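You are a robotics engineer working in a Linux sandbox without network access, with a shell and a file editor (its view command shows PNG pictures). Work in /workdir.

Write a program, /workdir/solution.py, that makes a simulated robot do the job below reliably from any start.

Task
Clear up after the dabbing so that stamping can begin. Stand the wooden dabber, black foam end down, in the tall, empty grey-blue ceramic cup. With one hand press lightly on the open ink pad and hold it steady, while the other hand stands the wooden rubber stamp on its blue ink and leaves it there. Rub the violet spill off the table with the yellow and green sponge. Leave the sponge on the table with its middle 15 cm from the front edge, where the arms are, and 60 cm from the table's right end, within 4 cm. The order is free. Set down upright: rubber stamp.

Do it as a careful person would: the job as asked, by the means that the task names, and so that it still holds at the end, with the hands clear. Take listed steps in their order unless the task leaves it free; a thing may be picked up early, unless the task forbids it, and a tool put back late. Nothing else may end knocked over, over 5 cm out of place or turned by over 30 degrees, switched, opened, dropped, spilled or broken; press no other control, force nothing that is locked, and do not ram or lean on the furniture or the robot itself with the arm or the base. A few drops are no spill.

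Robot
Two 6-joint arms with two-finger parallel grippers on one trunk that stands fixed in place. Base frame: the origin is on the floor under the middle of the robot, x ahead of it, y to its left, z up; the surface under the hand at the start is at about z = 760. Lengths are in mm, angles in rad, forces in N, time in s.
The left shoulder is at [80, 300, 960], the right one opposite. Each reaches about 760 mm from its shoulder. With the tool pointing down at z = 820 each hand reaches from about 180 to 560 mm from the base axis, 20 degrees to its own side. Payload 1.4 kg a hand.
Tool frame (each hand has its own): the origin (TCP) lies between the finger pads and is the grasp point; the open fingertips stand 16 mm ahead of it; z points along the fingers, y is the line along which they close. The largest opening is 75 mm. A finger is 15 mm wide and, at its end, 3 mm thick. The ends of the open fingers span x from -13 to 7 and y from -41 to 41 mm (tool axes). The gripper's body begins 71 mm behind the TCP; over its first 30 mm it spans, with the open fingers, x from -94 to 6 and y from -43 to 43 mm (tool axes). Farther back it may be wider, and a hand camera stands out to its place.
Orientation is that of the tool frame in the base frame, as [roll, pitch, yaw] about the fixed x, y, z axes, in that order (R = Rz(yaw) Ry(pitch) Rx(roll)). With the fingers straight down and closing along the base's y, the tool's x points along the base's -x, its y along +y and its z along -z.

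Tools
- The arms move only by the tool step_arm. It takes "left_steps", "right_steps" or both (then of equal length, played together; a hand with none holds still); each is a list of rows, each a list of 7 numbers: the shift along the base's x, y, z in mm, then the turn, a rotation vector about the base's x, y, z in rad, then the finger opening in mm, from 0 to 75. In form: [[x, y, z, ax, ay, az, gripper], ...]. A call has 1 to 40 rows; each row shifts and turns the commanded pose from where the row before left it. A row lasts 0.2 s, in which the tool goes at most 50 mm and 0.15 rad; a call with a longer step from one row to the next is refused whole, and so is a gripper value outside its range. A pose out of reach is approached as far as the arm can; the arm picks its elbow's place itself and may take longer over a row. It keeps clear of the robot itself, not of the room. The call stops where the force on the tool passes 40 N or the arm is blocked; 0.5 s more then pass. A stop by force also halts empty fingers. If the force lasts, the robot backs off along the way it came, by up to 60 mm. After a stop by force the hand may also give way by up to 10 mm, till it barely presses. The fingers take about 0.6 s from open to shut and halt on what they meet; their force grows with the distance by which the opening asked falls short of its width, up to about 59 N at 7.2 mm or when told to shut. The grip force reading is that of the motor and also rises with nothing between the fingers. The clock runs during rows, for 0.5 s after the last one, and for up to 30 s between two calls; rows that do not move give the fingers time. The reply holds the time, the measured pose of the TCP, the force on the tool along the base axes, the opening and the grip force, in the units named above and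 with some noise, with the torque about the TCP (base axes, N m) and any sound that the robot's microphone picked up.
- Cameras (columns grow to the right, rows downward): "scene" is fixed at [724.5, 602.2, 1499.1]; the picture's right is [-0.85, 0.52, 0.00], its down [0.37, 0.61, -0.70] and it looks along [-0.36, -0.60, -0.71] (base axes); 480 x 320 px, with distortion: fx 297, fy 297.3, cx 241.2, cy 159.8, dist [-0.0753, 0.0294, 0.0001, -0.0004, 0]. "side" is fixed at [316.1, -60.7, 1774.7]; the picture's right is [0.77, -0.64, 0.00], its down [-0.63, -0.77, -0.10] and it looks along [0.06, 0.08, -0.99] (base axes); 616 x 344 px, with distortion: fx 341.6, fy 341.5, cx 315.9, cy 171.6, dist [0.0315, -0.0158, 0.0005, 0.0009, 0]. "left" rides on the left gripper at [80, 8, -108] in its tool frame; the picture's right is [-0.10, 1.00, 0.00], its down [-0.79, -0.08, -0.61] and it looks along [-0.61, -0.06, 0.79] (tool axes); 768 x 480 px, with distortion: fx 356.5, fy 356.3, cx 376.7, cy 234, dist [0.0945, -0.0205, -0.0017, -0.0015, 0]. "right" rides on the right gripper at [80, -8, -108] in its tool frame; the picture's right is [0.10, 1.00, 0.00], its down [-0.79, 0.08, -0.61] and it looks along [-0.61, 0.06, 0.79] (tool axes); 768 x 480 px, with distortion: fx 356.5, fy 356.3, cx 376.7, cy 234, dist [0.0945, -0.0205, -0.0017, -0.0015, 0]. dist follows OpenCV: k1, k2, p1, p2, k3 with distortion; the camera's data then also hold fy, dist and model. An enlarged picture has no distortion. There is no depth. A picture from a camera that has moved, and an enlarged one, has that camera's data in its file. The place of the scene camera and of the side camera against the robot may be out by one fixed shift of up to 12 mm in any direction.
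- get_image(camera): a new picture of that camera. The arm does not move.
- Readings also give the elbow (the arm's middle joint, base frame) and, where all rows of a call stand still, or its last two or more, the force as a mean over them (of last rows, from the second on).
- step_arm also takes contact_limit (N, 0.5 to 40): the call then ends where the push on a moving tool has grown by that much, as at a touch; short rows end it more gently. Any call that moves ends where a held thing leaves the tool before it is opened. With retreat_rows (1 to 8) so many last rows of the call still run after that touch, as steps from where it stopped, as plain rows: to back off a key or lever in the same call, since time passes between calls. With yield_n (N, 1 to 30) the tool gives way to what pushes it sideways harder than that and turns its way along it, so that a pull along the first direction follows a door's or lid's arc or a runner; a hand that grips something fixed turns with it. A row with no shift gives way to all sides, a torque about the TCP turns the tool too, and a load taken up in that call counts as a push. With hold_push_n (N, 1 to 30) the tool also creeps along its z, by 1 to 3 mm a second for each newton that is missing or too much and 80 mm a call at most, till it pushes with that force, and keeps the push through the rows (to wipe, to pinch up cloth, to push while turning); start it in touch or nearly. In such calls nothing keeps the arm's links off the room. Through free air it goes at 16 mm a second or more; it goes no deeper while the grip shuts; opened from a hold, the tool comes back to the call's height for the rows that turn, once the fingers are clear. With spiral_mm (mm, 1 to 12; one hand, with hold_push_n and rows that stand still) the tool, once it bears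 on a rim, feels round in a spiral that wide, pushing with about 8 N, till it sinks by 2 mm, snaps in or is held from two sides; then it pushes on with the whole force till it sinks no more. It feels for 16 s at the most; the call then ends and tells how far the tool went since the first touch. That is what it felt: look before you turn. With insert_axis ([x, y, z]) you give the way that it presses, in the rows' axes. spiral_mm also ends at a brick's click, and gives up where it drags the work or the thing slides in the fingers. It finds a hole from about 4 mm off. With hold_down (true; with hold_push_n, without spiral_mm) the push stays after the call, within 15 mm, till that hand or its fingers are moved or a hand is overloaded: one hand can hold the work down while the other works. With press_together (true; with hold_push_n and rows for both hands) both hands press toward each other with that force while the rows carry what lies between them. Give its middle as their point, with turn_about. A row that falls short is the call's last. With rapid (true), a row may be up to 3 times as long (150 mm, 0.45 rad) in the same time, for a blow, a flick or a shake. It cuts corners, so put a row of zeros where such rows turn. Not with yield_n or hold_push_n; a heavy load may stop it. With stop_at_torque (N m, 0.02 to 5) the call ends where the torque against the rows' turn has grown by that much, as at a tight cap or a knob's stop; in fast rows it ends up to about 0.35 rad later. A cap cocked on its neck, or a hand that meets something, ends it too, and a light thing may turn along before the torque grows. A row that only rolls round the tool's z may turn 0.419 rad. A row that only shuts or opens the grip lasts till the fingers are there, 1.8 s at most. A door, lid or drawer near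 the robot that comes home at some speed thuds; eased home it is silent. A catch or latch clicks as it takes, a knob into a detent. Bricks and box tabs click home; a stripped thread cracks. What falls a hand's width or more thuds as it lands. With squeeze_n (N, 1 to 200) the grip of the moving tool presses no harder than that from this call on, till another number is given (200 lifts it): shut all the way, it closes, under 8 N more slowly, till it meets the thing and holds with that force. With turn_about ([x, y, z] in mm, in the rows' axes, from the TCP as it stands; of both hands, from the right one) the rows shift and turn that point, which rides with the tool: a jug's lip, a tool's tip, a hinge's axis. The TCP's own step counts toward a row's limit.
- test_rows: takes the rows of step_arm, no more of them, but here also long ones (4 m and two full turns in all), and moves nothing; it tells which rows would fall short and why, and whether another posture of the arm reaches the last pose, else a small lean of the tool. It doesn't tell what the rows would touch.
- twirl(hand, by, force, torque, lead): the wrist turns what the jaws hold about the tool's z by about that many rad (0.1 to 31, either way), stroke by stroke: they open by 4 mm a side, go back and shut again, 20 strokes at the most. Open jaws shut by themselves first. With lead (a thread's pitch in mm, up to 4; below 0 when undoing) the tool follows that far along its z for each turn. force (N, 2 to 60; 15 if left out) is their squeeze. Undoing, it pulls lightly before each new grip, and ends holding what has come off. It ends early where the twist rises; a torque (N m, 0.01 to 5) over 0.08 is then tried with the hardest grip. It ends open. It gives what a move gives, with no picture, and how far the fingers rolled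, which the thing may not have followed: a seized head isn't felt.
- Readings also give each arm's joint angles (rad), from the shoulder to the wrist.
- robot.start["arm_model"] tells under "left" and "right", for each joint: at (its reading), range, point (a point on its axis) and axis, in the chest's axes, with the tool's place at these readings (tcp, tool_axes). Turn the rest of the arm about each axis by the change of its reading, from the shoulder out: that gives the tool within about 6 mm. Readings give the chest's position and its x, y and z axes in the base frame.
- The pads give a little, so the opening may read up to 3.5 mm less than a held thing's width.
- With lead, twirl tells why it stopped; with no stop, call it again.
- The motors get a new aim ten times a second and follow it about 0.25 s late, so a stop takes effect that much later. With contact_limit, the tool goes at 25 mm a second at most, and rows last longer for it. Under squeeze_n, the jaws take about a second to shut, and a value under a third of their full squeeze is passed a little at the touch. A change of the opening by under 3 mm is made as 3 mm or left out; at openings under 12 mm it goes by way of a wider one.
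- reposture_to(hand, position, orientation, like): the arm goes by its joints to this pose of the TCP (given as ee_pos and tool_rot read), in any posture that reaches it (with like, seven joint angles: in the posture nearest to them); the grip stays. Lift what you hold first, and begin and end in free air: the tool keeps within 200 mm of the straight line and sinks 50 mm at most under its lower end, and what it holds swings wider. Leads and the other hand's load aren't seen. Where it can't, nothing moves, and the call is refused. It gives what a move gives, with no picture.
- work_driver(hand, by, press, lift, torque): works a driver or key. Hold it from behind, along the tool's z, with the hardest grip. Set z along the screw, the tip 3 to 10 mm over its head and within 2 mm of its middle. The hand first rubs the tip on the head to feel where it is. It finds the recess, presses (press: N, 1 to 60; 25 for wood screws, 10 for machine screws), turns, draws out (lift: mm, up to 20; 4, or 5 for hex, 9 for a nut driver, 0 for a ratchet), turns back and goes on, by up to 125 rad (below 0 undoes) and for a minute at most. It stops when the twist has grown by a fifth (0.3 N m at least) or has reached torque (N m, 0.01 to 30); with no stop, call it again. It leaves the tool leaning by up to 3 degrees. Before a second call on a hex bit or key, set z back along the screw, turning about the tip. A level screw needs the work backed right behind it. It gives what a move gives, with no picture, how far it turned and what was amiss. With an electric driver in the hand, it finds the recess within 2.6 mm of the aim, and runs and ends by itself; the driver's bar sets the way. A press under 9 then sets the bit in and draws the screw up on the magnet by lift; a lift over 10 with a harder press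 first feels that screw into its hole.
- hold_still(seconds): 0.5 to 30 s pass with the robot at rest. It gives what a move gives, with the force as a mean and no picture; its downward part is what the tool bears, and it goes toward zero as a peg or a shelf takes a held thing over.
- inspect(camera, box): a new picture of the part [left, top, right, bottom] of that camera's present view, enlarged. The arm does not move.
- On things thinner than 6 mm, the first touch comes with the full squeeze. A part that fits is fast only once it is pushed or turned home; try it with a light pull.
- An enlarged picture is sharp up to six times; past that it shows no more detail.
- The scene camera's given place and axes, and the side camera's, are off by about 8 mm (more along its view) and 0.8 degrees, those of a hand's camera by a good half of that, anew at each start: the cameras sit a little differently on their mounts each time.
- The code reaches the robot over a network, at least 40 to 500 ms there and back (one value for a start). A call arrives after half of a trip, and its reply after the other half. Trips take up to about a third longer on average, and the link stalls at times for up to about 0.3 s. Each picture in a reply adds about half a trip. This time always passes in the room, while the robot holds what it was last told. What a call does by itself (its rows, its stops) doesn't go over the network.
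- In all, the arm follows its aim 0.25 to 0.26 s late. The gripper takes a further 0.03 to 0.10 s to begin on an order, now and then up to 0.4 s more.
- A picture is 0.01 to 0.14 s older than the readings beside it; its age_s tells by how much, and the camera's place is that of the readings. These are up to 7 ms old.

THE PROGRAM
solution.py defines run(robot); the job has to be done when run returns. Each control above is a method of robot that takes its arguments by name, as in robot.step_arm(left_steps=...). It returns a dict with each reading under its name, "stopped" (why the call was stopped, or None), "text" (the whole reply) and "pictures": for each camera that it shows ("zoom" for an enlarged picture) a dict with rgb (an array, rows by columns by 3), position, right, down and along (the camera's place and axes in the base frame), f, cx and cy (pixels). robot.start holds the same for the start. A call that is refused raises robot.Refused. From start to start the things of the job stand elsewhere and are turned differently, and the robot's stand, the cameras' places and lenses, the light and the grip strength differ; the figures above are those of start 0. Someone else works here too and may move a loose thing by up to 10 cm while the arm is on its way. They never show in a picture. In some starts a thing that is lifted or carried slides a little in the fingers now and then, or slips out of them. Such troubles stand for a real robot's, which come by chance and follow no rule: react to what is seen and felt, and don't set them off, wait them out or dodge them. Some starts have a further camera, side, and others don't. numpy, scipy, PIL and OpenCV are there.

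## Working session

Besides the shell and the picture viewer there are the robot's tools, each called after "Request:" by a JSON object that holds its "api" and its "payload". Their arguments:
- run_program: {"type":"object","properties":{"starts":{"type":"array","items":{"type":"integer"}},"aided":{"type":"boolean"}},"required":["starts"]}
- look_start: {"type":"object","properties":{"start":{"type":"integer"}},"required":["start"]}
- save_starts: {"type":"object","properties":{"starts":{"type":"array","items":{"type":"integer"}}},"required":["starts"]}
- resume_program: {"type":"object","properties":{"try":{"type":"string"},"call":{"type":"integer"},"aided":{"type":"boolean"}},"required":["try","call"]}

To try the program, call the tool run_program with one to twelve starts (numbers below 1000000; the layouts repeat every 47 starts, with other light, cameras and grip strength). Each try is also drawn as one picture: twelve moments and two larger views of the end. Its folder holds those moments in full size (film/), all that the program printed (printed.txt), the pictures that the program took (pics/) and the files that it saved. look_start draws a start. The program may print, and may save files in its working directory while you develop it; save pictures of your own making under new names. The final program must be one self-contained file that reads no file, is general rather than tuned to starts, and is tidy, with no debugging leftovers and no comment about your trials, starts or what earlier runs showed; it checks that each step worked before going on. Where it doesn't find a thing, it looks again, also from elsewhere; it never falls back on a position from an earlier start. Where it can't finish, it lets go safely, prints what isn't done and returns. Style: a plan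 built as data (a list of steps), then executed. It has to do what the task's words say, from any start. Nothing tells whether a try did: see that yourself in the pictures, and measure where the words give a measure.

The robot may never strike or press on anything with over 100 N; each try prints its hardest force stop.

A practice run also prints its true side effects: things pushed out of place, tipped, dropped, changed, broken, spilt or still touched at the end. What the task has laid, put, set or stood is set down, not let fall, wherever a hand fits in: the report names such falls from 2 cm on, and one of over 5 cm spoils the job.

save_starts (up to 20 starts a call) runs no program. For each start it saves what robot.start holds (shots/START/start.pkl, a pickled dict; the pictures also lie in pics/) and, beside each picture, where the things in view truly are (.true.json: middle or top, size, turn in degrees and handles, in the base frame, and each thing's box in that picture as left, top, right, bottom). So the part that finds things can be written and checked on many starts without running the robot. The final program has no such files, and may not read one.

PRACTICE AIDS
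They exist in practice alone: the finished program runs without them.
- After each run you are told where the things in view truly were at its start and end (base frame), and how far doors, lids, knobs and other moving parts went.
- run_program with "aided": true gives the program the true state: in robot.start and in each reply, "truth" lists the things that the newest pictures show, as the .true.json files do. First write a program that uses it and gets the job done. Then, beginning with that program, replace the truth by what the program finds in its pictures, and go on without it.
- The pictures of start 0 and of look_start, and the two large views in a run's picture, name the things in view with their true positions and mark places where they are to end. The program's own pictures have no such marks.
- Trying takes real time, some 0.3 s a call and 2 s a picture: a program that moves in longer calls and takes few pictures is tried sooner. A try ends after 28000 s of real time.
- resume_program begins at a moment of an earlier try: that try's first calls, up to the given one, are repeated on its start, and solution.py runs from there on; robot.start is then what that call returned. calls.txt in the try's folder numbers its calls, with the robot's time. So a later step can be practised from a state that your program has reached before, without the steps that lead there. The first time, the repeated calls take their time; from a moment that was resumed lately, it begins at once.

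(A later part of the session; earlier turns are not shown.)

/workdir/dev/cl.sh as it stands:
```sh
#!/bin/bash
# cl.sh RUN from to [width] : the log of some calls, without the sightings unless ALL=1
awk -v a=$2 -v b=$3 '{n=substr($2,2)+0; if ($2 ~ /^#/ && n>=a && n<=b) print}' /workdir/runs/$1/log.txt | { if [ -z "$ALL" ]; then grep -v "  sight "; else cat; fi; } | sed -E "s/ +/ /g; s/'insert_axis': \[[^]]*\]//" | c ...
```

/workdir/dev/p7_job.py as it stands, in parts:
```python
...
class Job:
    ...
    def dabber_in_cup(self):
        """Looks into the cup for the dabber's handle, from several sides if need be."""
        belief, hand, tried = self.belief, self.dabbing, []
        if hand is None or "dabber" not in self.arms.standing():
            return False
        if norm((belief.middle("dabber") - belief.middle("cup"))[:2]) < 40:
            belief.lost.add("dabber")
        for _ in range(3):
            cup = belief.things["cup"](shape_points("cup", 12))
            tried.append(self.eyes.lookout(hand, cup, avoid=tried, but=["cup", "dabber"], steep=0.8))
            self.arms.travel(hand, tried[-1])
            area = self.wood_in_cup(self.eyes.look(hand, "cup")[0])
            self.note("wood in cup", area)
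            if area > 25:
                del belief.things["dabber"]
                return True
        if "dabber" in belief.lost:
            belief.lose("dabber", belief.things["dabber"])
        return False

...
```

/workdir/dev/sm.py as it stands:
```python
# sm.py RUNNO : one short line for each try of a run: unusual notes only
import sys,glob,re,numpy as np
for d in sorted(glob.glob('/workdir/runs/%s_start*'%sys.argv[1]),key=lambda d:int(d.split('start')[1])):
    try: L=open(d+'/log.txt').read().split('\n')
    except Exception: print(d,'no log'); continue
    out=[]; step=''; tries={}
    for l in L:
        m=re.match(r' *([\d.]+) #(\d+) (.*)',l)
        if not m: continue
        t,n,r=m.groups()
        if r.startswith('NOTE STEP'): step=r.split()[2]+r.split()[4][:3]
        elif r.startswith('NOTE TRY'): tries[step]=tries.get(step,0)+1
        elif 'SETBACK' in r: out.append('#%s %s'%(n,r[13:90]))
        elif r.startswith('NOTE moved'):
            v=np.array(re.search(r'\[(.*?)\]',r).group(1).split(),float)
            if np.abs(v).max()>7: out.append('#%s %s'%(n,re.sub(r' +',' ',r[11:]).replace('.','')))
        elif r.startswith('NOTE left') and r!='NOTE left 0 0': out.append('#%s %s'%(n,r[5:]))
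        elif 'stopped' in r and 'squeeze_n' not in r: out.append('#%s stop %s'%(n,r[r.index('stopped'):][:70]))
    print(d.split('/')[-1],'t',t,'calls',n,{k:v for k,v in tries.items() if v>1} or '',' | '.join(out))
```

Request:
{"api": "run_program", "payload": {"starts": [300048,300049,300050,300051,300052,300053,300054,300055,300056,300057,300058,300059], "aided": true}}

```text
start 300048: the program ran to its end; ended at 413 s after 236 calls; force stops 0; side effects: none; picture: runs/037_start300048/film.png
truly, at the start (base frame, mm): varnish dabber middle [439.0, 257.0, 810.0], turned -12.0 degrees; brush pot middle [576.0, -99.0, 807.0], turned 2.0 degrees; rubber stamp middle [593.0, 351.0, 799.0], turned 142.0 degrees; ink pad middle [640.0, 63.0, 768.0], turned 167.0 degrees; ink pad top [648.0, 98.0, 774.0], turned 167.0 degrees; sponge middle [442.0, -217.0, 776.0]; craft table top [738.0, -50.0, 760.0], turned -90.0 degrees; paint rag middle [687.0, -466.0, 761.0], its own corners [[606.0, -399.0, 761.0], [625.0, -546.0, 763.0], [767.0, -531.0, 767.0], [754.0, -386.0, 762.0]], 100% lying open; yellow wide brush middle [710.0, 409.0, 765.0], turned 3.0 degrees; turntable plate middle [750.0, 280.0, 801.0], turned to -0.0 degrees (shut 0.0, open 360.0); paint palette middle [744.0, -247.0, 765.0], turned -89.0 degrees; painting turntable middle [750.0, 280.0, 776.0], turned -90.0 degrees; old silver disc middle [690.0, 530.0, 761.0], turned -78.0 degrees; yellow wide brush bristles middle [803.0, 414.0, 766.0], turned to 0.3 degrees (shut 0.0, open 65.0); rinse jar middle [820.0, -415.0, 805.0], turned -90.0 degrees
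truly, at the end (base frame, mm): varnish dabber middle [583.0, -95.0, 816.0], turned -10.0 degrees; brush pot middle [577.0, -100.0, 807.0], turned 2.0 degrees; rubber stamp middle [648.0, 98.0, 813.0], turned 168.0 degrees; ink pad middle [641.0, 64.0, 768.0], turned 167.0 degrees; ink pad top [649.0, 99.0, 774.0], turned 167.0 degrees; sponge middle [506.0, -254.0, 776.0]; craft table top [738.0, -50.0, 760.0], turned -90.0 degrees
truly, parts that move: turntable plate turns from 0 (shut) to 360 (open) degrees: -0 at the start, -0 to -0 on the way, -0 at the end; yellow wide brush bristles turns from 0 (shut) to 65 (open) degrees: 0.3 at the start, 0.3 to 0.3 on the way, 0.3 at the end; brown flat brush bristles turns from 0 (shut) to 65 (open) degrees: 0.2 at the start, 0.2 to 0.2 on the way, 0.2 at the end; red liner brush bristles turns from 0 (shut) to 65 (open) degrees: 0.8 at the start, 0.8 to 0.8 on the way, 0.8 at the end; blue round brush bristles turns from 0 (shut) to 65 (open) degrees: 0.3 at the start, 0.3 to 0.3 on the way, 0.3 at the end

start 300049: the program ran to its end; ended at 269 s after 187 calls; force stops 0; side effects: none; picture: runs/037_start300049/film.png
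truly, at the start (base frame, mm): varnish dabber middle [387.0, 87.0, 810.0], turned -66.0 degrees; brush pot middle [575.0, -130.0, 807.0], turned 7.0 degrees; rubber stamp middle [408.0, 144.0, 799.0], turned 170.0 degrees; ink pad middle [547.0, 18.0, 768.0], turned -146.0 degrees; ink pad top [527.0, 48.0, 774.0], turned -146.0 degrees; sponge middle [436.0, -254.0, 776.0]; craft table top [688.0, -100.0, 760.0], turned -90.0 degrees; yellow wide brush middle [660.0, 359.0, 765.0], turned 3.0 degrees; paint palette middle [694.0, -297.0, 765.0], turned -89.0 degrees; turntable plate middle [700.0, 230.0, 801.0], turned to -0.0 degrees (shut 0.0, open 360.0); old silver disc middle [640.0, 480.0, 761.0], turned -78.0 degrees; painting turntable middle [700.0, 230.0, 776.0], turned -90.0 degrees; paint rag middle [637.0, -516.0, 761.0], its own corners [[556.0, -449.0, 761.0], [575.0, -596.0, 763.0], [717.0, -581.0, 767.0], [704.0, -436.0, 762.0]], 100% lying open; yellow wide brush bristles middle [753.0, 364.0, 766.0], turned to 0.3 degrees (shut 0.0, open 65.0); half-painted disc middle [746.0, -119.0, 761.0], turned 12.0 degrees; sanding block middle [650.0, 610.0, 775.0], turned -5.0 degrees
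truly, at the end (base frame, mm): varnish dabber middle [577.0, -125.0, 816.0], turned -82.0 degrees; brush pot middle [575.0, -130.0, 807.0], turned 7.0 degrees; rubber stamp middle [530.0, 44.0, 813.0], turned -145.0 degrees; ink pad middle [547.0, 18.0, 768.0], turned -145.0 degrees; ink pad top [527.0, 47.0, 774.0], turned -145.0 degrees; sponge middle [438.0, -315.0, 776.0]; craft table top [688.0, -100.0, 760.0], turned -90.0 degrees; yellow wide brush middle [660.0, 359.0, 765.0], turned 3.0 degrees
truly, parts that move: turntable plate turns from 0 (shut) to 360 (open) degrees: -0 at the start, -0 to -0 on the way, -0 at the end; yellow wide brush bristles turns from 0 (shut) to 65 (open) degrees: 0.3 at the start, 0.3 to 0.3 on the way, 0.3 at the end; brown flat brush bristles turns from 0 (shut) to 65 (open) degrees: 0.2 at the start, 0.2 to 0.2 on the way, 0.2 at the end

start 300050: the program ran to its end; ended at 290 s after 191 calls; force stops 0; side effects: none; picture: runs/037_start300050/film.png
truly, at the start (base frame, mm): varnish dabber middle [497.0, 54.0, 810.0], turned -128.0 degrees; brush pot middle [561.0, -89.0, 807.0], turned 97.0 degrees; rubber stamp middle [470.0, 362.0, 799.0], turned -8.0 degrees; ink pad middle [624.0, 77.0, 768.0], turned -144.0 degrees; ink pad top [603.0, 106.0, 774.0], turned -144.0 degrees; sponge middle [468.0, -255.0, 776.0]; craft table top [738.0, -50.0, 760.0], turned -90.0 degrees; paint rag middle [687.0, -466.0, 761.0], its own corners [[606.0, -399.0, 761.0], [625.0, -546.0, 763.0], [767.0, -531.0, 767.0], [754.0, -386.0, 762.0]], 100% lying open; yellow wide brush middle [710.0, 409.0, 765.0], turned 3.0 degrees; turntable plate middle [750.0, 280.0, 801.0], turned to -0.0 degrees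 (shut 0.0, open 360.0); paint palette middle [744.0, -247.0, 765.0], turned -89.0 degrees; painting turntable middle [750.0, 280.0, 776.0], turned -90.0 degrees; old silver disc middle [690.0, 530.0, 761.0], turned -78.0 degrees; yellow wide brush bristles middle [803.0, 414.0, 766.0], turned to 0.3 degrees (shut 0.0, open 65.0); rinse jar middle [820.0, -415.0, 805.0], turned -90.0 degrees
truly, at the end (base frame, mm): varnish dabber middle [563.0, -84.0, 816.0], turned -132.0 degrees; brush pot middle [561.0, -89.0, 807.0], turned 97.0 degrees; rubber stamp middle [604.0, 114.0, 813.0], turned -145.0 degrees; ink pad middle [627.0, 80.0, 768.0], turned -143.0 degrees; ink pad top [606.0, 108.0, 774.0], turned -143.0 degrees; sponge middle [500.0, -263.0, 776.0]; craft table top [738.0, -50.0, 760.0], turned -90.0 degrees
truly, parts that move: turntable plate turns from 0 (shut) to 360 (open) degrees: -0 at the start, -0 to -0 on the way, -0 at the end; yellow wide brush bristles turns from 0 (shut) to 65 (open) degrees: 0.3 at the start, 0.3 to 0.3 on the way, 0.3 at the end; brown flat brush bristles turns from 0 (shut) to 65 (open) degrees: 0.2 at the start, 0.2 to 0.2 on the way, 0.2 at the end

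start 300051: the program ran to its end; ended at 261 s after 190 calls; force stops 0; side effects: none; picture: runs/037_start300051/film.png
truly, at the start (base frame, mm): varnish dabber middle [424.0, 88.0, 810.0], turned -129.0 degrees; brush pot middle [658.0, -114.0, 807.0], turned -88.0 degrees; rubber stamp middle [494.0, 189.0, 799.0], turned 84.0 degrees; ink pad middle [652.0, 199.0, 768.0], turned -83.0 degrees; ink pad top [616.0, 195.0, 774.0], turned -83.0 degrees; sponge middle [439.0, -337.0, 776.0]; craft table top [788.0, -100.0, 760.0], turned -90.0 degrees; yellow wide brush middle [760.0, 359.0, 765.0], turned 3.0 degrees; old silver disc middle [740.0, 480.0, 761.0], turned -78.0 degrees; paint palette middle [794.0, -297.0, 765.0], turned -89.0 degrees; turntable plate middle [800.0, 230.0, 801.0], turned to -0.0 degrees (shut 0.0, open 360.0); paint rag middle [737.0, -516.0, 761.0], its own corners [[656.0, -449.0, 761.0], [675.0, -596.0, 763.0], [817.0, -581.0, 767.0], [804.0, -436.0, 762.0]], 100% lying open; painting turntable middle [800.0, 230.0, 776.0], turned -90.0 degrees
truly, at the end (base frame, mm): varnish dabber middle [664.0, -114.0, 816.0], turned -159.0 degrees; brush pot middle [658.0, -115.0, 807.0], turned -88.0 degrees; rubber stamp middle [621.0, 197.0, 813.0], turned 96.0 degrees; ink pad middle [652.0, 198.0, 768.0], turned -83.0 degrees; ink pad top [616.0, 194.0, 774.0], turned -83.0 degrees; sponge middle [541.0, -306.0, 776.0]; craft table top [788.0, -100.0, 760.0], turned -90.0 degrees
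truly, parts that move: turntable plate turns from 0 (shut) to 360 (open) degrees: -0 at the start, -0 to -0 on the way, -0 at the end; brown flat brush bristles turns from 0 (shut) to 65 (open) degrees: 0.2 at the start, 0.2 to 0.2 on the way, 0.2 at the end; yellow wide brush bristles turns from 0 (shut) to 65 (open) degrees: 0.3 at the start, 0.3 to 0.3 on the way, 0.3 at the end

start 300052: the program ran to its end; ended at 277 s after 194 calls; force stops 0; side effects: none; picture: runs/037_start300052/film.png
truly, at the start (base frame, mm): varnish dabber middle [448.0, -5.0, 810.0], turned -51.0 degrees; brush pot middle [605.0, -88.0, 807.0], turned -129.0 degrees; rubber stamp middle [487.0, 327.0, 799.0], turned 169.0 degrees; ink pad middle [577.0, 186.0, 768.0], turned 92.0 degrees; ink pad top [613.0, 187.0, 774.0], turned 92.0 degrees; sponge middle [512.0, -209.0, 776.0]; craft table top [738.0, -100.0, 760.0], turned -90.0 degrees; yellow wide brush middle [710.0, 359.0, 765.0], turned 3.0 degrees; paint palette middle [744.0, -297.0, 765.0], turned -89.0 degrees; old silver disc middle [690.0, 480.0, 761.0], turned -78.0 degrees; turntable plate middle [750.0, 230.0, 801.0], turned to -0.0 degrees (shut 0.0, open 360.0); paint rag middle [687.0, -516.0, 761.0], its own corners [[606.0, -449.0, 761.0], [625.0, -596.0, 763.0], [767.0, -581.0, 767.0], [754.0, -436.0, 762.0]], 100% lying open; painting turntable middle [750.0, 230.0, 776.0], turned -90.0 degrees; yellow wide brush bristles middle [803.0, 364.0, 766.0], turned to 0.3 degrees (shut 0.0, open 65.0)
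truly, at the end (base frame, mm): varnish dabber middle [611.0, -86.0, 816.0], turned -54.0 degrees; brush pot middle [604.0, -88.0, 807.0], turned -129.0 degrees; rubber stamp middle [614.0, 188.0, 813.0], turned 91.0 degrees; ink pad middle [581.0, 188.0, 768.0], turned 92.0 degrees; ink pad top [617.0, 190.0, 774.0], turned 92.0 degrees; sponge middle [494.0, -312.0, 776.0]; craft table top [738.0, -100.0, 760.0], turned -90.0 degrees
truly, parts that move: turntable plate turns from 0 (shut) to 360 (open) degrees: -0 at the start, -0 to -0 on the way, -0 at the end; yellow wide brush bristles turns from 0 (shut) to 65 (open) degrees: 0.3 at the start, 0.3 to 0.3 on the way, 0.3 at the end; brown flat brush bristles turns from 0 (shut) to 65 (open) degrees: 0.2 at the start, 0.2 to 0.2 on the way, 0.2 at the end

start 300053: the program ran to its end; ended at 343 s after 204 calls; force stops 0; side effects: none; picture: runs/037_start300053/film.png
truly, at the start (base frame, mm): varnish dabber middle [429.0, 142.0, 810.0], turned 17.0 degrees; brush pot middle [566.0, -17.0, 807.0], turned -171.0 degrees; rubber stamp middle [545.0, 365.0, 799.0], turned -37.0 degrees; ink pad middle [630.0, 130.0, 768.0], turned -31.0 degrees; ink pad top [611.0, 99.0, 774.0], turned -31.0 degrees; sponge middle [513.0, -170.0, 776.0]; craft table top [738.0, 0.0, 760.0], turned -90.0 degrees; paint rag middle [687.0, -416.0, 761.0], its own corners [[606.0, -349.0, 761.0], [625.0, -496.0, 763.0], [767.0, -481.0, 767.0], [754.0, -336.0, 762.0]], 100% lying open; turntable plate middle [750.0, 330.0, 801.0], turned to -0.0 degrees (shut 0.0, open 360.0); painting turntable middle [750.0, 330.0, 776.0], turned -90.0 degrees; yellow wide brush middle [710.0, 459.0, 765.0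], turned 3.0 degrees; paint palette middle [744.0, -197.0, 765.0], turned -89.0 degrees; old silver disc middle [690.0, 580.0, 761.0], turned -78.0 degrees; rinse jar middle [820.0, -365.0, 805.0], turned -90.0 degrees
truly, at the end (base frame, mm): varnish dabber middle [574.0, -14.0, 816.0], turned 37.0 degrees; brush pot middle [566.0, -17.0, 807.0], turned -171.0 degrees; rubber stamp middle [607.0, 101.0, 813.0], turned -32.0 degrees; ink pad middle [628.0, 130.0, 768.0], turned -32.0 degrees; ink pad top [609.0, 99.0, 774.0], turned -32.0 degrees; sponge middle [498.0, -202.0, 776.0]; craft table top [738.0, 0.0, 760.0], turned -90.0 degrees
truly, parts that move: turntable plate turns from 0 (shut) to 360 (open) degrees: -0 at the start, -0 to -0 on the way, -0 at the end; brown flat brush bristles turns from 0 (shut) to 65 (open) degrees: 0.2 at the start, 0.2 to 0.2 on the way, 0.2 at the end; blue round brush bristles turns from 0 (shut) to 65 (open) degrees: 0.3 at the start, 0.3 to 0.3 on the way, 0.3 at the end; yellow wide brush bristles turns from 0 (shut) to 65 (open) degrees: 0.3 at the start, 0.3 to 0.3 on the way, 0.3 at the end

start 300054: the program ran to its end; ended at 303 s after 211 calls; force stops 0; side effects: none; picture: runs/037_start300054/film.png
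truly, at the start (base frame, mm): varnish dabber middle [383.0, 154.0, 810.0], turned 107.0 degrees; brush pot middle [614.0, -72.0, 807.0], turned 68.0 degrees; rubber stamp middle [536.0, 298.0, 799.0], turned 74.0 degrees; ink pad middle [607.0, 79.0, 768.0], turned 127.0 degrees; ink pad top [636.0, 101.0, 774.0], turned 127.0 degrees; sponge middle [436.0, -279.0, 776.0]; craft table top [738.0, -50.0, 760.0], turned -90.0 degrees; paint rag middle [687.0, -466.0, 761.0], its own corners [[606.0, -399.0, 761.0], [625.0, -546.0, 763.0], [767.0, -531.0, 767.0], [754.0, -386.0, 762.0]], 100% lying open; yellow wide brush middle [710.0, 409.0, 765.0], turned 3.0 degrees; turntable plate middle [750.0, 280.0, 801.0], turned to -0.0 degrees (shut 0.0, open 360.0); paint palette middle [744.0, -247.0, 765.0], turned -89.0 degrees; painting turntable middle [750.0, 280.0, 776.0], turned -90.0 degrees; old silver disc middle [690.0, 530.0, 761.0], turned -78.0 degrees; yellow wide brush bristles middle [803.0, 414.0, 766.0], turned to 0.3 degrees (shut 0.0, open 65.0); rinse jar middle [820.0, -415.0, 805.0], turned -90.0 degrees
truly, at the end (base frame, mm): varnish dabber middle [625.0, -67.0, 816.0], turned 48.0 degrees; brush pot middle [614.0, -72.0, 807.0], turned 67.0 degrees; rubber stamp middle [638.0, 103.0, 813.0], turned -54.0 degrees; ink pad middle [608.0, 79.0, 768.0], turned 127.0 degrees; ink pad top [637.0, 100.0, 774.0], turned 127.0 degrees; sponge middle [494.0, -254.0, 776.0]; craft table top [738.0, -50.0, 760.0], turned -90.0 degrees
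truly, parts that move: turntable plate turns from 0 (shut) to 360 (open) degrees: -0 at the start, -0 to -0 on the way, -0 at the end; yellow wide brush bristles turns from 0 (shut) to 65 (open) degrees: 0.3 at the start, 0.3 to 0.3 on the way, 0.3 at the end; brown flat brush bristles turns from 0 (shut) to 65 (open) degrees: 0.2 at the start, 0.2 to 0.2 on the way, 0.2 at the end; red liner brush bristles turns from 0 (shut) to 65 (open) degrees: 0.8 at the start, 0.8 to 0.8 on the way, 0.8 at the end; blue round brush bristles turns from 0 (shut) to 65 (open) degrees: 0.3 at the start, 0.3 to 0.3 on the way, 0.3 at the end

start 300055: the program ran to its end; ended at 276 s after 197 calls; force stops 0; side effects: none; picture: runs/037_start300055/film.png
truly, at the start (base frame, mm): varnish dabber middle [431.0, 207.0, 810.0], turned 42.0 degrees; brush pot middle [606.0, -90.0, 807.0], turned -69.0 degrees; rubber stamp middle [695.0, 203.0, 799.0], turned -121.0 degrees; ink pad middle [652.0, 41.0, 768.0], turned 87.0 degrees; ink pad top [688.0, 39.0, 774.0], turned 87.0 degrees; sponge middle [502.0, -310.0, 776.0]; craft table top [788.0, -50.0, 760.0], turned -90.0 degrees; paint rag middle [737.0, -466.0, 761.0], its own corners [[656.0, -399.0, 761.0], [675.0, -546.0, 763.0], [817.0, -531.0, 767.0], [804.0, -386.0, 762.0]], 100% lying open; yellow wide brush middle [760.0, 409.0, 765.0], turned 3.0 degrees; turntable plate middle [800.0, 280.0, 801.0], turned to -0.0 degrees (shut 0.0, open 360.0); paint palette middle [794.0, -247.0, 765.0], turned -89.0 degrees; painting turntable middle [800.0, 280.0, 776.0], turned -90.0 degrees; old silver disc middle [740.0, 530.0, 761.0], turned -78.0 degrees
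truly, at the end (base frame, mm): varnish dabber middle [612.0, -88.0, 816.0], turned 41.0 degrees; brush pot middle [610.0, -87.0, 807.0], turned -73.0 degrees; rubber stamp middle [691.0, 36.0, 813.0], turned -96.0 degrees; ink pad middle [653.0, 42.0, 768.0], turned 87.0 degrees; ink pad top [689.0, 40.0, 774.0], turned 87.0 degrees; sponge middle [551.0, -256.0, 776.0]; craft table top [788.0, -50.0, 760.0], turned -90.0 degrees
truly, parts that move: turntable plate turns from 0 (shut) to 360 (open) degrees: -0 at the start, -0 to -0 on the way, -0 at the end; brown flat brush bristles turns from 0 (shut) to 65 (open) degrees: 0.2 at the start, 0.2 to 0.2 on the way, 0.2 at the end; dryer switch slides from 0 (shut) to 11 (open) mm: 0 at the start, 0 to 0 on the way, 0 at the end; yellow wide brush bristles turns from 0 (shut) to 65 (open) degrees: 0.3 at the start, 0.3 to 0.3 on the way, 0.3 at the end; red liner brush bristles turns from 0 (shut) to 65 (open) degrees: 0.8 at the start, 0.8 to 0.8 on the way, 0.8 at the end

start 300056: the program ran to its end; ended at 283 s after 199 calls; force stops 0; side effects: none; picture: runs/037_start300056/film.png
truly, at the start (base frame, mm): varnish dabber middle [464.0, 39.0, 810.0], turned -24.0 degrees; brush pot middle [549.0, -148.0, 807.0], turned -171.0 degrees; rubber stamp middle [617.0, 253.0, 799.0], turned 6.0 degrees; ink pad middle [631.0, 30.0, 768.0], turned 86.0 degrees; ink pad top [667.0, 28.0, 774.0], turned 86.0 degrees; sponge middle [518.0, -324.0, 776.0]; craft table top [738.0, -100.0, 760.0], turned -90.0 degrees; yellow wide brush middle [710.0, 359.0, 765.0], turned 3.0 degrees; paint palette middle [744.0, -297.0, 765.0], turned -89.0 degrees; turntable plate middle [750.0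, 230.0, 801.0], turned to -0.0 degrees (shut 0.0, open 360.0); paint rag middle [687.0, -516.0, 761.0], its own corners [[606.0, -449.0, 761.0], [625.0, -596.0, 763.0], [767.0, -581.0, 767.0], [754.0, -436.0, 762.0]], 100% lying open; painting turntable middle [750.0, 230.0, 776.0], turned -90.0 degrees; sanding block middle [700.0, 610.0, 775.0], turned -5.0 degrees
truly, at the end (base frame, mm): varnish dabber middle [550.0, -146.0, 816.0], turned -7.0 degrees; brush pot middle [551.0, -147.0, 807.0], turned -174.0 degrees; rubber stamp middle [668.0, 28.0, 813.0], turned -94.0 degrees; ink pad middle [633.0, 31.0, 768.0], turned 86.0 degrees; ink pad top [669.0, 29.0, 774.0], turned 86.0 degrees; sponge middle [498.0, -304.0, 776.0]; craft table top [738.0, -100.0, 760.0], turned -90.0 degrees
truly, parts that move: turntable plate turns from 0 (shut) to 360 (open) degrees: -0 at the start, -0 to -0 on the way, -0 at the end; brown flat brush bristles turns from 0 (shut) to 65 (open) degrees: 0.2 at the start, 0.2 to 0.2 on the way, 0.2 at the end; blue round brush bristles turns from 0 (shut) to 65 (open) degrees: 0.3 at the start, 0.3 to 0.3 on the way, 0.3 at the end; yellow wide brush bristles turns from 0 (shut) to 65 (open) degrees: 0.3 at the start, 0.3 to 0.3 on the way, 0.3 at the end; red liner brush bristles turns from 0 (shut) to 65 (open) degrees: 0.8 at the start, 0.8 to 0.8 on the way, 0.8 at the end

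start 300057: the program ran to its end; ended at 340 s after 188 calls; force stops 0; side effects: none; picture: runs/037_start300057/film.png
truly, at the start (base frame, mm): varnish dabber middle [402.0, 83.0, 810.0], turned -38.0 degrees; brush pot middle [589.0, 7.0, 807.0], turned -20.0 degrees; rubber stamp middle [382.0, 266.0, 799.0], turned -44.0 degrees; ink pad middle [572.0, 180.0, 768.0], turned -79.0 degrees; ink pad top [536.0, 173.0, 774.0], turned -79.0 degrees; sponge middle [494.0, -268.0, 776.0]; craft table top [738.0, -50.0, 760.0], turned -90.0 degrees; yellow wide brush middle [710.0, 409.0, 765.0], turned 3.0 degrees; paint rag middle [687.0, -466.0, 761.0], its own corners [[606.0, -399.0, 761.0], [625.0, -546.0, 763.0], [767.0, -531.0, 767.0], [754.0, -386.0, 762.0]], 100% lying open; turntable plate middle [750.0, 280.0, 801.0], turned to -0.0 degrees (shut 0.0, open 360.0); painting turntable middle [750.0, 280.0, 776.0], turned -90.0 degrees; paint palette middle [744.0, -247.0, 765.0], turned -89.0 degrees; old silver disc middle [690.0, 530.0, 761.0], turned -78.0 degrees; yellow wide brush bristles middle [803.0, 414.0, 766.0], turned to 0.3 degrees (shut 0.0, open 65.0)
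truly, at the end (base frame, mm): varnish dabber middle [591.0, 5.0, 816.0], turned -40.0 degrees; brush pot middle [589.0, 7.0, 807.0], turned -20.0 degrees; rubber stamp middle [540.0, 175.0, 813.0], turned -74.0 degrees; ink pad middle [572.0, 180.0, 768.0], turned -79.0 degrees; ink pad top [537.0, 173.0, 774.0], turned -79.0 degrees; sponge middle [492.0, -253.0, 776.0]; craft table top [738.0, -50.0, 760.0], turned -90.0 degrees
truly, parts that move: turntable plate turns from 0 (shut) to 360 (open) degrees: -0 at the start, -0 to -0 on the way, -0 at the end; yellow wide brush bristles turns from 0 (shut) to 65 (open) degrees: 0.3 at the start, 0.3 to 0.3 on the way, 0.3 at the end; brown flat brush bristles turns from 0 (shut) to 65 (open) degrees: 0.2 at the start, 0.2 to 0.2 on the way, 0.2 at the end; blue round brush bristles turns from 0 (shut) to 65 (open) degrees: 0.3 at the start, 0.3 to 0.3 on the way, 0.3 at the end

start 300058: the program ran to its end; ended at 299 s after 207 calls; force stops 0; side effects: none; picture: runs/037_start300058/film.png
truly, at the start (base frame, mm): varnish dabber middle [513.0, 181.0, 810.0], turned -11.0 degrees; brush pot middle [718.0, -80.0, 807.0], turned -132.0 degrees; rubber stamp middle [674.0, 262.0, 799.0], turned -14.0 degrees; ink pad middle [686.0, 74.0, 768.0], turned 148.0 degrees; ink pad top [705.0, 105.0, 774.0], turned 148.0 degrees; sponge middle [474.0, -241.0, 776.0]; craft table top [788.0, -50.0, 760.0], turned -90.0 degrees; paint rag middle [737.0, -466.0, 761.0], its own corners [[656.0, -399.0, 761.0], [675.0, -546.0, 763.0], [817.0, -531.0, 767.0], [804.0, -386.0, 762.0]], 100% lying open; yellow wide brush middle [760.0, 409.0, 765.0], turned 3.0 degrees; turntable plate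 middle [800.0, 280.0, 801.0], turned to -0.0 degrees (shut 0.0, open 360.0); painting turntable middle [800.0, 280.0, 776.0], turned -90.0 degrees; paint palette middle [794.0, -247.0, 765.0], turned -89.0 degrees; old silver disc middle [740.0, 530.0, 761.0], turned -78.0 degrees
truly, at the end (base frame, mm): varnish dabber middle [726.0, -76.0, 816.0], turned -24.0 degrees; brush pot middle [717.0, -80.0, 807.0], turned -131.0 degrees; rubber stamp middle [624.0, 89.0, 813.0], turned -22.0 degrees; ink pad middle [610.0, 56.0, 768.0], turned 158.0 degrees; ink pad top [624.0, 89.0, 774.0], turned 158.0 degrees; sponge middle [539.0, -249.0, 776.0]; craft table top [788.0, -50.0, 760.0], turned -90.0 degrees
truly, parts that move: turntable plate turns from 0 (shut) to 360 (open) degrees: -0 at the start, -0 to -0 on the way, -0 at the end; brown flat brush bristles turns from 0 (shut) to 65 (open) degrees: 0.2 at the start, 0.2 to 0.2 on the way, 0.2 at the end; yellow wide brush bristles turns from 0 (shut) to 65 (open) degrees: 0.3 at the start, 0.3 to 0.3 on the way, 0.3 at the end; red liner brush bristles turns from 0 (shut) to 65 (open) degrees: 0.8 at the start, 0.8 to 0.8 on the way, 0.8 at the end

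start 300059: the program ran to its end; ended at 308 s after 198 calls; force stops 0; side effects: none; picture: runs/037_start300059/film.png
truly, at the start (base frame, mm): varnish dabber middle [531.0, 101.0, 810.0], turned 97.0 degrees; brush pot middle [667.0, -32.0, 807.0], turned 178.0 degrees; rubber stamp middle [547.0, 350.0, 799.0], turned -39.0 degrees; ink pad middle [649.0, 104.0, 768.0], turned 1.0 degrees; ink pad top [650.0, 68.0, 774.0], turned 1.0 degrees; sponge middle [468.0, -266.0, 776.0]; craft table top [788.0, -50.0, 760.0], turned -90.0 degrees; paint rag middle [737.0, -466.0, 761.0], its own corners [[656.0, -399.0, 761.0], [675.0, -546.0, 763.0], [817.0, -531.0, 767.0], [804.0, -386.0, 762.0]], 100% lying open; yellow wide brush middle [760.0, 409.0, 765.0], turned 3.0 degrees; turntable plate middle [800.0, 280.0, 801.0], turned to -0.0 degrees (shut 0.0, open 360.0); paint palette middle [794.0, -247.0, 765.0], turned -89.0 degrees; painting turntable middle [800.0, 280.0, 776.0], turned -90.0 degrees; old silver disc middle [740.0, 530.0, 761.0], turned -78.0 degrees
truly, at the end (base frame, mm): varnish dabber middle [674.0, -28.0, 816.0], turned 74.0 degrees; brush pot middle [666.0, -32.0, 807.0], turned 178.0 degrees; rubber stamp middle [648.0, 72.0, 813.0], turned -177.0 degrees; ink pad middle [653.0, 106.0, 768.0], turned 1.0 degrees; ink pad top [654.0, 70.0, 774.0], turned 1.0 degrees; sponge middle [543.0, -255.0, 776.0]; craft table top [788.0, -50.0, 760.0], turned -90.0 degrees
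truly, parts that move: turntable plate turns from 0 (shut) to 360 (open) degrees: -0 at the start, -0 to -0 on the way, -0 at the end; brown flat brush bristles turns from 0 (shut) to 65 (open) degrees: 0.2 at the start, 0.2 to 0.2 on the way, 0.2 at the end; yellow wide brush bristles turns from 0 (shut) to 65 (open) degrees: 0.3 at the start, 0.3 to 0.3 on the way, 0.3 at the end; red liner brush bristles turns from 0 (shut) to 65 (open) degrees: 0.8 at the start, 0.8 to 0.8 on the way, 0.8 at the end
```

```bash
cd /workdir/dev; python3 sm.py 037; for d in /workdir/runs/037_*; do echo "${d##*start}: $(grep 'NOTE \(wood\|sponge\|hold\|left\)' $d/log.txt | sed -E 's/.*NOTE //; s/array//g; s/ +/ /g; s/([0-9])\.[0-9]+/\1/g; s/wood in cup/w/' | tr '\n' '|')"; done; cat st2.py; python3 st2.py 037
```

```text
037_start300048 t 412.5 calls 236 {'leavespo': 2} #132 sponge [18 4 -2] to [ 509 -255 776] tilt None | #209 sponge [10 2 17] to [ 501 -260 794] tilt None | #210 sponge [-5 15 68] to [ 496 -245 862] tilt None | #211 sponge [-4 2 -9] to [ 492 -243 853] tilt None | #213 sponge [ 32 54 -76] to [ 524 -189 776] tilt None
037_start300049 t 269.2 calls 187  
037_start300050 t 290.2 calls 191  
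037_start300051 t 260.8 calls 190  
037_start300052 t 276.8 calls 194  #149 left 0 1
037_start300053 t 342.7 calls 204  
037_start300054 t 302.5 calls 211  #158 left 0 2
037_start300055 t 275.6 calls 197  #70 stop stopped in row 1 (right hand): the held thing left the tool; the comma
037_start300056 t 283.1 calls 199  #74 stop stopped in row 5 (right hand): the held thing left the tool; the comma | #147 left 0 7
037_start300057 t 339.6 calls 188  
037_start300058 t 298.9 calls 207  #168 ink pad [-72 -19 0] to [614 55 768] tilt 0
037_start300059 t 308.2 calls 198  #147 left 1 11
300048: w 186|left 0 0|hold 33 25 3 [-0, -0, 5]|hold 33 26 3 [-0, -1, 6]|sponge [-3 26 16. ] [ 486 -263 760. ] 6|sponge [ 9 4 16. ] [ 486 -263 760. ] 6|
300049: w 175|left 0 0|hold 35 36 4 [0, 0, 6]|hold 42 48 3 [-1, 0, 6]|sponge [ 1 -0 16. ] [ 437. -314. 760.] 7|
300050: w 209|left 0 0|hold 21 38 1 [5, 3, 4]|hold 24 37 1 [1, 1, 6]|sponge [ 8 3 16. ] [ 484. -269 760. ] 6|
300051: w 167|left 0 0|hold 44 -62 16 [4, 3, 3]|hold 43 -62 16 [2, 1, 5]|sponge [ 1 -0 16. ] [ 532 -303 760. ] 6|
300052: w 149|left 0 1|hold 5 33 5 [3, 4, 3]|hold 1 40 4 [2, 2, 5]|sponge [ 3 2 16. ] [ 491. -317 760. ] 6|
300053: w 151|left 0 0|hold -48 -63 14 [-0, 0, 5]|hold -47 -64 12 [0, 0, 6]|sponge [ 7. 2 16. ] [ 488. -206 760. ] 6|
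300054: w 156|left 0 2|hold -1 44 4 [4, 3, 6]|hold 1 48 3 [1, 1, 6]|sponge [ 2. 2 16. ] [ 488 -260 760. ] 6|
300055: w 151|left 0 0|hold -33 51 4 [-0, 0, 5]|hold -34 51 4 [0, 0, 6]|sponge [ 7 -0 16. ] [ 544 -255 760. ] 6|
300056: w 188|left 0 7|hold -0 51 5 [2, 1, 4]|hold 1 52 4 [-1, -1, 7]|sponge [ 5 1 16. ] [ 492 -304 760. ] 5|
300057: w 108|left 0 0|hold -30 35 3 [3, 0, 5]|hold -28 34 3 [2, 1, 7]|sponge [ 6 -0 16. ] [ 491 -251 760. ] 7|
300058: w 113|left 0 0|hold -2 36 4 [4, 1, 5]|hold -0 39 3 [3, 1, 8]|sponge [ 0 2 16. ] [ 543 -249 760. ] 6|
300059: w 116|left 1 11|hold -44 -63 13 [2, 1, 5]|hold -48 -65 12 [0, 1, 5]|sponge [ 4 3 16. ] [ 536 -258 760. ] 7|
import cv2,numpy as np,sys,glob
rows=[]
for r in sorted(glob.glob('/workdir/runs/%s_start*'%sys.argv[1])):
    im=cv2.imread(r+'/stains.png'); h=im.shape[0]//2
    row=im[:h,:11*h].copy(); cv2.putText(row,r.split('_')[-1],(2,14),0,.5,(0,0,255),1); rows.append(np.pad(row,((0,0),(0,11*h-row.shape[1]),(0,0))))
cv2.imwrite('v.png',cv2.resize(np.vstack(rows),None,fx=.75,fy=.75,interpolation=cv2.INTER_AREA))
```

View /workdir/dev/v.png

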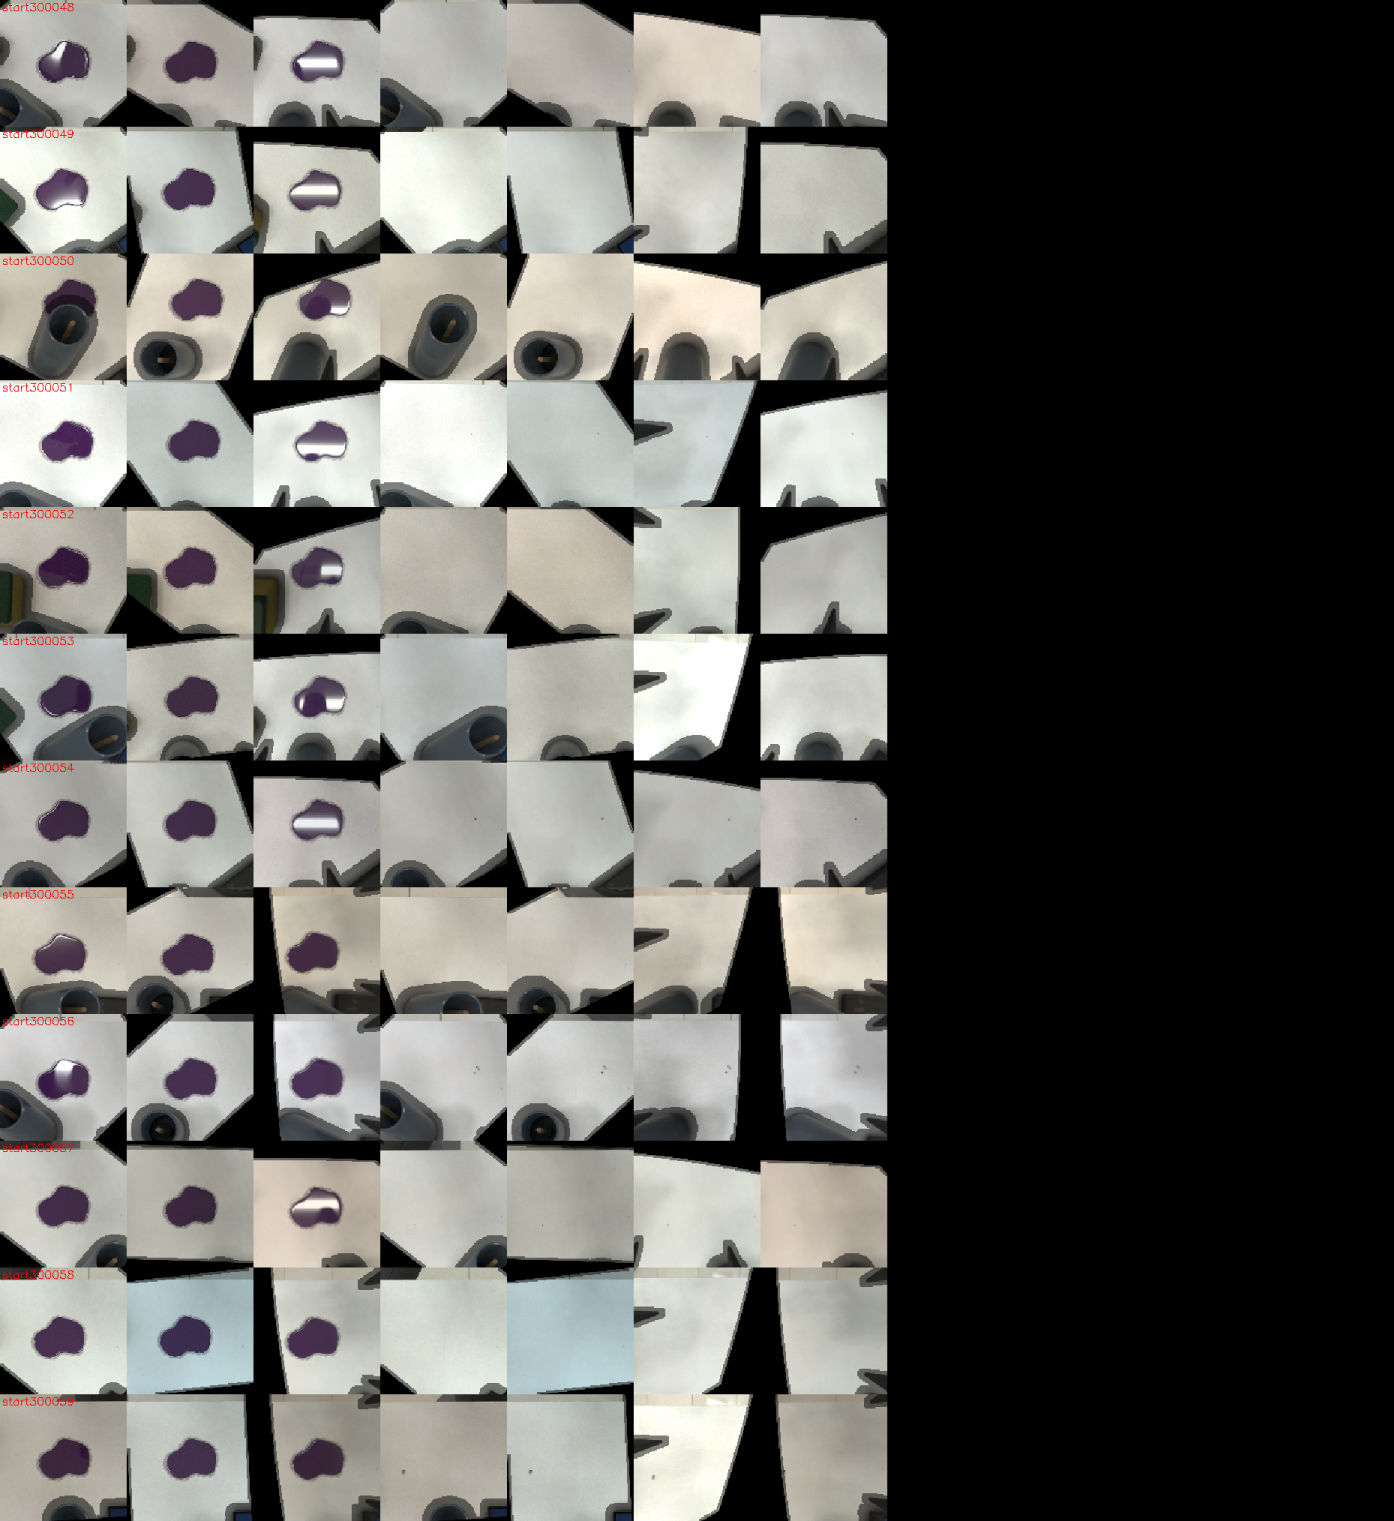

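```bash
cd /workdir/dev; ./cl.sh 037_start300048 124 135 175 | cut -c1-175; echo ...; ./cl.sh 037_start300048 186 232 175 | grep -v "NOTE \(STEP\|TRY\)" | sed -E 's/cam \[[^]]*\] \[[^]]*\]//' | cut -c1-150
```

```text
 199.4 #124 look 16 right None 0.00 cam [0.5 0.4 0.2] [-0.5 1. -1.1 2.1 -0. -0.3] load 0.32 at [-5.5 -0. 26.8] axis [ 8.8 0. -99.6] err [-3.4 4.6 8.8]
 204.3 #125 r 16 [ 27.8 -208.3 5.3] -> [ 493.6 -257.2 842.6] F [-0.2 0.7 2.5] w 25.7 15.1 
 205.3 #126 r 1 [ -2.8 -2.2 -13. ] -> [ 489.8 -259.4 829.4] F [2.2 0.4 0.2] w 25.7 15.4 
 205.3 #127 look 17 right None 0.00 cam [0.2 0.2 0.1] [-0.5 1. -1.1 2.1 -0. -0.3] load 0.32 at [-5.5 -0. 26.8] axis [ 8.8 0. -99.6] err [-2.4 -2. 4.7]
 207.4 #128 r 3 [ 1.4 0.3 -25.5] -> [ 491.5 -259.2 803.7] F [0.8 0. 1.6] w 25.7 14.9 
 210.9 #129 r 13 [0. 0. 0.] -> [ 492.5 -259.3 794.7] F [-2.8 -0.9 4.5] w 25.7 17.0 {'hold_push_n': 2.2, } 
 212.9 #130 NOTE moved sponge [-1. 0. -3.] to [ 490. -259. 776.] tilt None
 212.9 #130 r 4 [0. 0. 0.] -> [ 492.1 -259.3 796.2] F [-0.9 -0.6 1. ] w 74.6 0.1 
 214.6 #131 NOTE moved sponge [1. 0. 2.] to [ 491. -259. 778.] tilt None
 214.6 #131 r 4 [-0.2 -0. 39.7] -> [ 486.7 -260.9 814.1] F [-0.6 -0.3 -1.4] w 74.6 0.1 
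 216.0 #132 NOTE moved sponge [18. 4. -2.] to [ 509. -255. 776.] tilt None
 216.0 #132 r 3 [ 5.2 1.6 21.8] -> [ 492.3 -259.3 836.9] F [ 2. 0.6 -0.9] w 74.6 0.0 
 221.7 #133 r 24 [-228.7 -69.1 130.7] -> [ 265.6 -327.8 973.9] F [-2.8 1.5 -1.8] w 74.6 0.0 
 221.7 #135 NOTE stains scene [0, 80, 47380]
...
 320.1 #186 look 28 left stamp 0.71  
 320.1 #187 look 29 left None 0.00  
 320.1 #187 NOTE stamp [1. 0.6 0. ] -3.310006577472505
 325.4 #188 l 14 [-273.7 179.2 23.5] -> [268.6 324.7 965.8] F [5.4 0.4 1.7] w 60.5 0.1 
 328.7 #189 r 12 [241.6 100.7 -93.7] -> [ 504.4 -226. 888. ] F [-8.6 -2.8 -1.7] w 74.9 0.1 
 328.7 #190 look 30 right sponge 1.00  
 330.9 #191 r 2 [ 0.1 -11.2 -39.6] -> [ 510.7 -232.5 852.9] F [-0.6 0.2 1.9] w 74.9 0.1 
 331.9 #192 r 1 [-6.2 -4.7 -4.5] -> [ 504.3 -236.8 846.6] F [1.4 1.1 1.5] w 74.9 0.0 
 331.9 #193 look 31 right sponge 1.00  
 333.9 #194 r 3 [ 2.4 -5.6 -19.2] -> [ 505.3 -242.6 829.3] F [0.3 0.6 1.6] w 74.9 0.1 
 333.9 #195 look 32 right None 0.00  
 336.6 #196 r 6 [ 3.1 -6.9 -42.4] -> [ 508.8 -250.3 787.5] F [3.9 1. 0.8] w 74.9 0.1 
 340.4 #197 r 5 [0. 0. 0.] -> [ 509. -250.5 787.6] F [-0.4 0.2 0.9] w 25.9 16.3 {'squeeze_n': 35} 
 342.1 #198 r 4 [-0.2 -0. 39.8] -> [ 502. -251.6 812.1] F [ 6.7 1. -2.8] w 25.7 15.2 
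 343.3 #199 r 2 [ 6.8 1.1 15.3] -> [ 509.1 -250.9 828.1] F [ 7.8 2.6 -1.4] w 25.7 15.1 
 343.3 #200 look 33 right None 0.00  load 0.36 at [ 4.6 -0. 23.6] axis [-26.2 0. -96.5] err [-6.1 -3.2 4.7]
 345.0 #201 r 1 [-15.9 -5.7 -0.9] -> [ 495.9 -255.2 829.7] F [ 5.7 1.5 -1.1] w 25.7 15.3 
 345.0 #202 look 34 right None 0.00  load 0.37 at [ 4.6 -0. 23.6] axis [-26.2 0. -96.5] err [-6.3 -3.5 4.4]
 346.6 #203 r 1 [-2.8 -1.2 -2.5] -> [ 493.2 -255.3 828.2] F [-0.4 1.3 0.1] w 25.7 15.4 
 348.1 #204 r 3 [ 0.1 -1.1 -26.8] -> [ 497.4 -255.2 813.3] F [-0.9 0.2 1.3] w 25.7 14.8 
 349.4 #205 r 2 [ -4.1 -1.2 -11.9] -> [ 491.8 -257.6 799.8] F [-0.4 -0.3 1.9] w 25.7 14.8 
 352.8 #206 r 13 [0. 0. 0.] -> [ 493.2 -257.2 788.9] F [-0.9 0. 3.7] w 25.9 16.1 {'hold_push_n': 2.2, } 
 355.1 #207 NOTE moved sponge [ 0. 0. -2.] to [ 493. -262. 776.] tilt None
 355.1 #207 r 4 [0. 0. 0.] -> [ 492.8 -256.6 790.7] F [-1. -0.5 -1.3] w 74.4 0.0 
 356.7 #208 NOTE moved sponge [-2. 0. 1.] to [ 491. -262. 777.] tilt None
 356.7 #208 r 4 [-0.2 -0. 39.8] -> [ 487.4 -258.2 806.4] F [-2.4 0.3 -1.6] w 74.4 0.0 
 358.3 #209 NOTE moved sponge [10. 2. 17.] to [ 501. -260. 794.] tilt None
 358.3 #209 r 3 [ 5.2 1.6 24.1] -> [ 492.2 -258.3 831.3] F [-4.3 -0.5 -2.3] w 74.4 0.0 
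 361.8 #210 NOTE moved sponge [-5. 15. 68.] to [ 496. -245. 862.] tilt None
 361.8 #210 r 13 [ 3. 9.7 52.7] -> [ 498.1 -250.3 896.1] F [-7.9 -0.8 -0.7] w 74.4 0.1 
 362.8 #211 NOTE moved sponge [-4. 2. -9.] to [ 492. -243. 853.] tilt None
 362.8 #211 r 1 [ -2.9 1.7 -12.1] -> [ 495.6 -247.5 885.7] F [ 3. -0.3 2.5] w 74.4 0.1 
 362.8 #212 look 35 right sponge 0.73  
 362.8 #212 NOTE sponge [-3.8 26.8 16. ] [ 486.9 -263.3 760. ] 6.20097677714911
 367.9 #213 NOTE moved sponge [ 32. 54. -76.] to [ 524. -189. 776.] tilt None
 367.9 #213 r 13 [-15.7 -0.5 5.3] -> [ 479. -250.1 881.4] F [5.8 1.3 0.7] w 74.4 0.1 
 367.9 #214 look 36 right sponge 0.89  
 370.5 #215 r 2 [34.5 40.9 2.7] -> [ 514.3 -208.5 891.9] F [1.5 0.3 0.6] w 74.4 0.0 
 370.5 #216 look 37 right sponge 0.96  
 374.6 #217 r 13 [-21.4 13.3 -55.1] -> [ 492.5 -192.7 840.2] F [ 0.2 -1.6 4.1] w 74.4 0.1 
 374.6 #218 look 38 right sponge 0.60  
 376.7 #219 r 3 [ 10.9 2.5 -18.1] -> [ 499.5 -192.1 817.3] F [-4.1 -1.9 1.3] w 74.4 0.1 
 377.7 #220 r 1 [3.9 1.9 4.8] -> [ 504. -190.4 820.9] F [-6.3 -1.9 0.8] w 74.4 0.1 
 377.7 #221 look 39 right None 0.00  
 380.2 #222 r 5 [ 17.4 5.3 -31.1] -> [ 521.7 -184.9 791.3] F [-3.7 -1.1 2. ] w 74.4 0.1 
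 388.1 #223 NOTE moved sponge [6. 1. 2.] to [ 530. -188. 778.] tilt None
 388.1 #223 r 5 [0. 0. 0.] -> [ 528.8 -183. 796.5] F [-1.2 -0.4 1.3] w 26.2 13.8 {'squeeze_n': 35} stopped in row 5 (right hand): the held thing left 
 389.8 #224 r 4 [-0.3 -0.1 39.6] -> [ 526.4 -184.4 827.4] F [ 1.3 0.4 -3.5] w 25.4 13.7 
 389.8 #225 look 40 right None 0.00  load 0.33 at [24.5 0. 15.4] axis [-72.7 -0. -68.7] err [-10.1 -5.7 1.4]
 392.7 #226 r 7 [-30.3 -70. 9.1] -> [ 498.9 -253.2 848.8] F [-0.3 0.9 3.8] w 25.4 13.8 
 393.8 #227 r 1 [ -2.8 -1.2 -12.3] -> [ 495.5 -253.8 837.7] F [-0.6 1. 2.6] w 25.4 13.0 
 393.8 #228 look 41 right None 0.00  load 0.42 at [24.5 0. 15.4] axis [-72.7 -0. -68.7] err [-10.8 -8. 0.2]
 395.9 #229 r 3 [ 1.1 -1.4 -27. ] -> [ 496.2 -254.4 809.3] F [-1.2 0.9 1.2] w 25.4 13.8 
 399.4 #230 r 13 [0. 0. 0.] -> [ 501.6 -254.2 795.2] F [-1.3 1.5 4.8] w 25.7 14.2 {'hold_push_n': 2.2, } 
 402.0 #231 NOTE moved sponge [ 3. 0. -2.] to [ 506. -254. 776.] tilt None
 402.0 #231 r 4 [0. 0. 0.] -> [ 503. -253.6 797. ] F [-1.8 0.1 -0.3] w 74.9 0.1 
 403.7 #232 r 4 [-0.3 -0. 39.6] -> [ 490.5 -255.2 815.5] F [ 1.4 0.5 -3.7] w 74.9 0.0 
```

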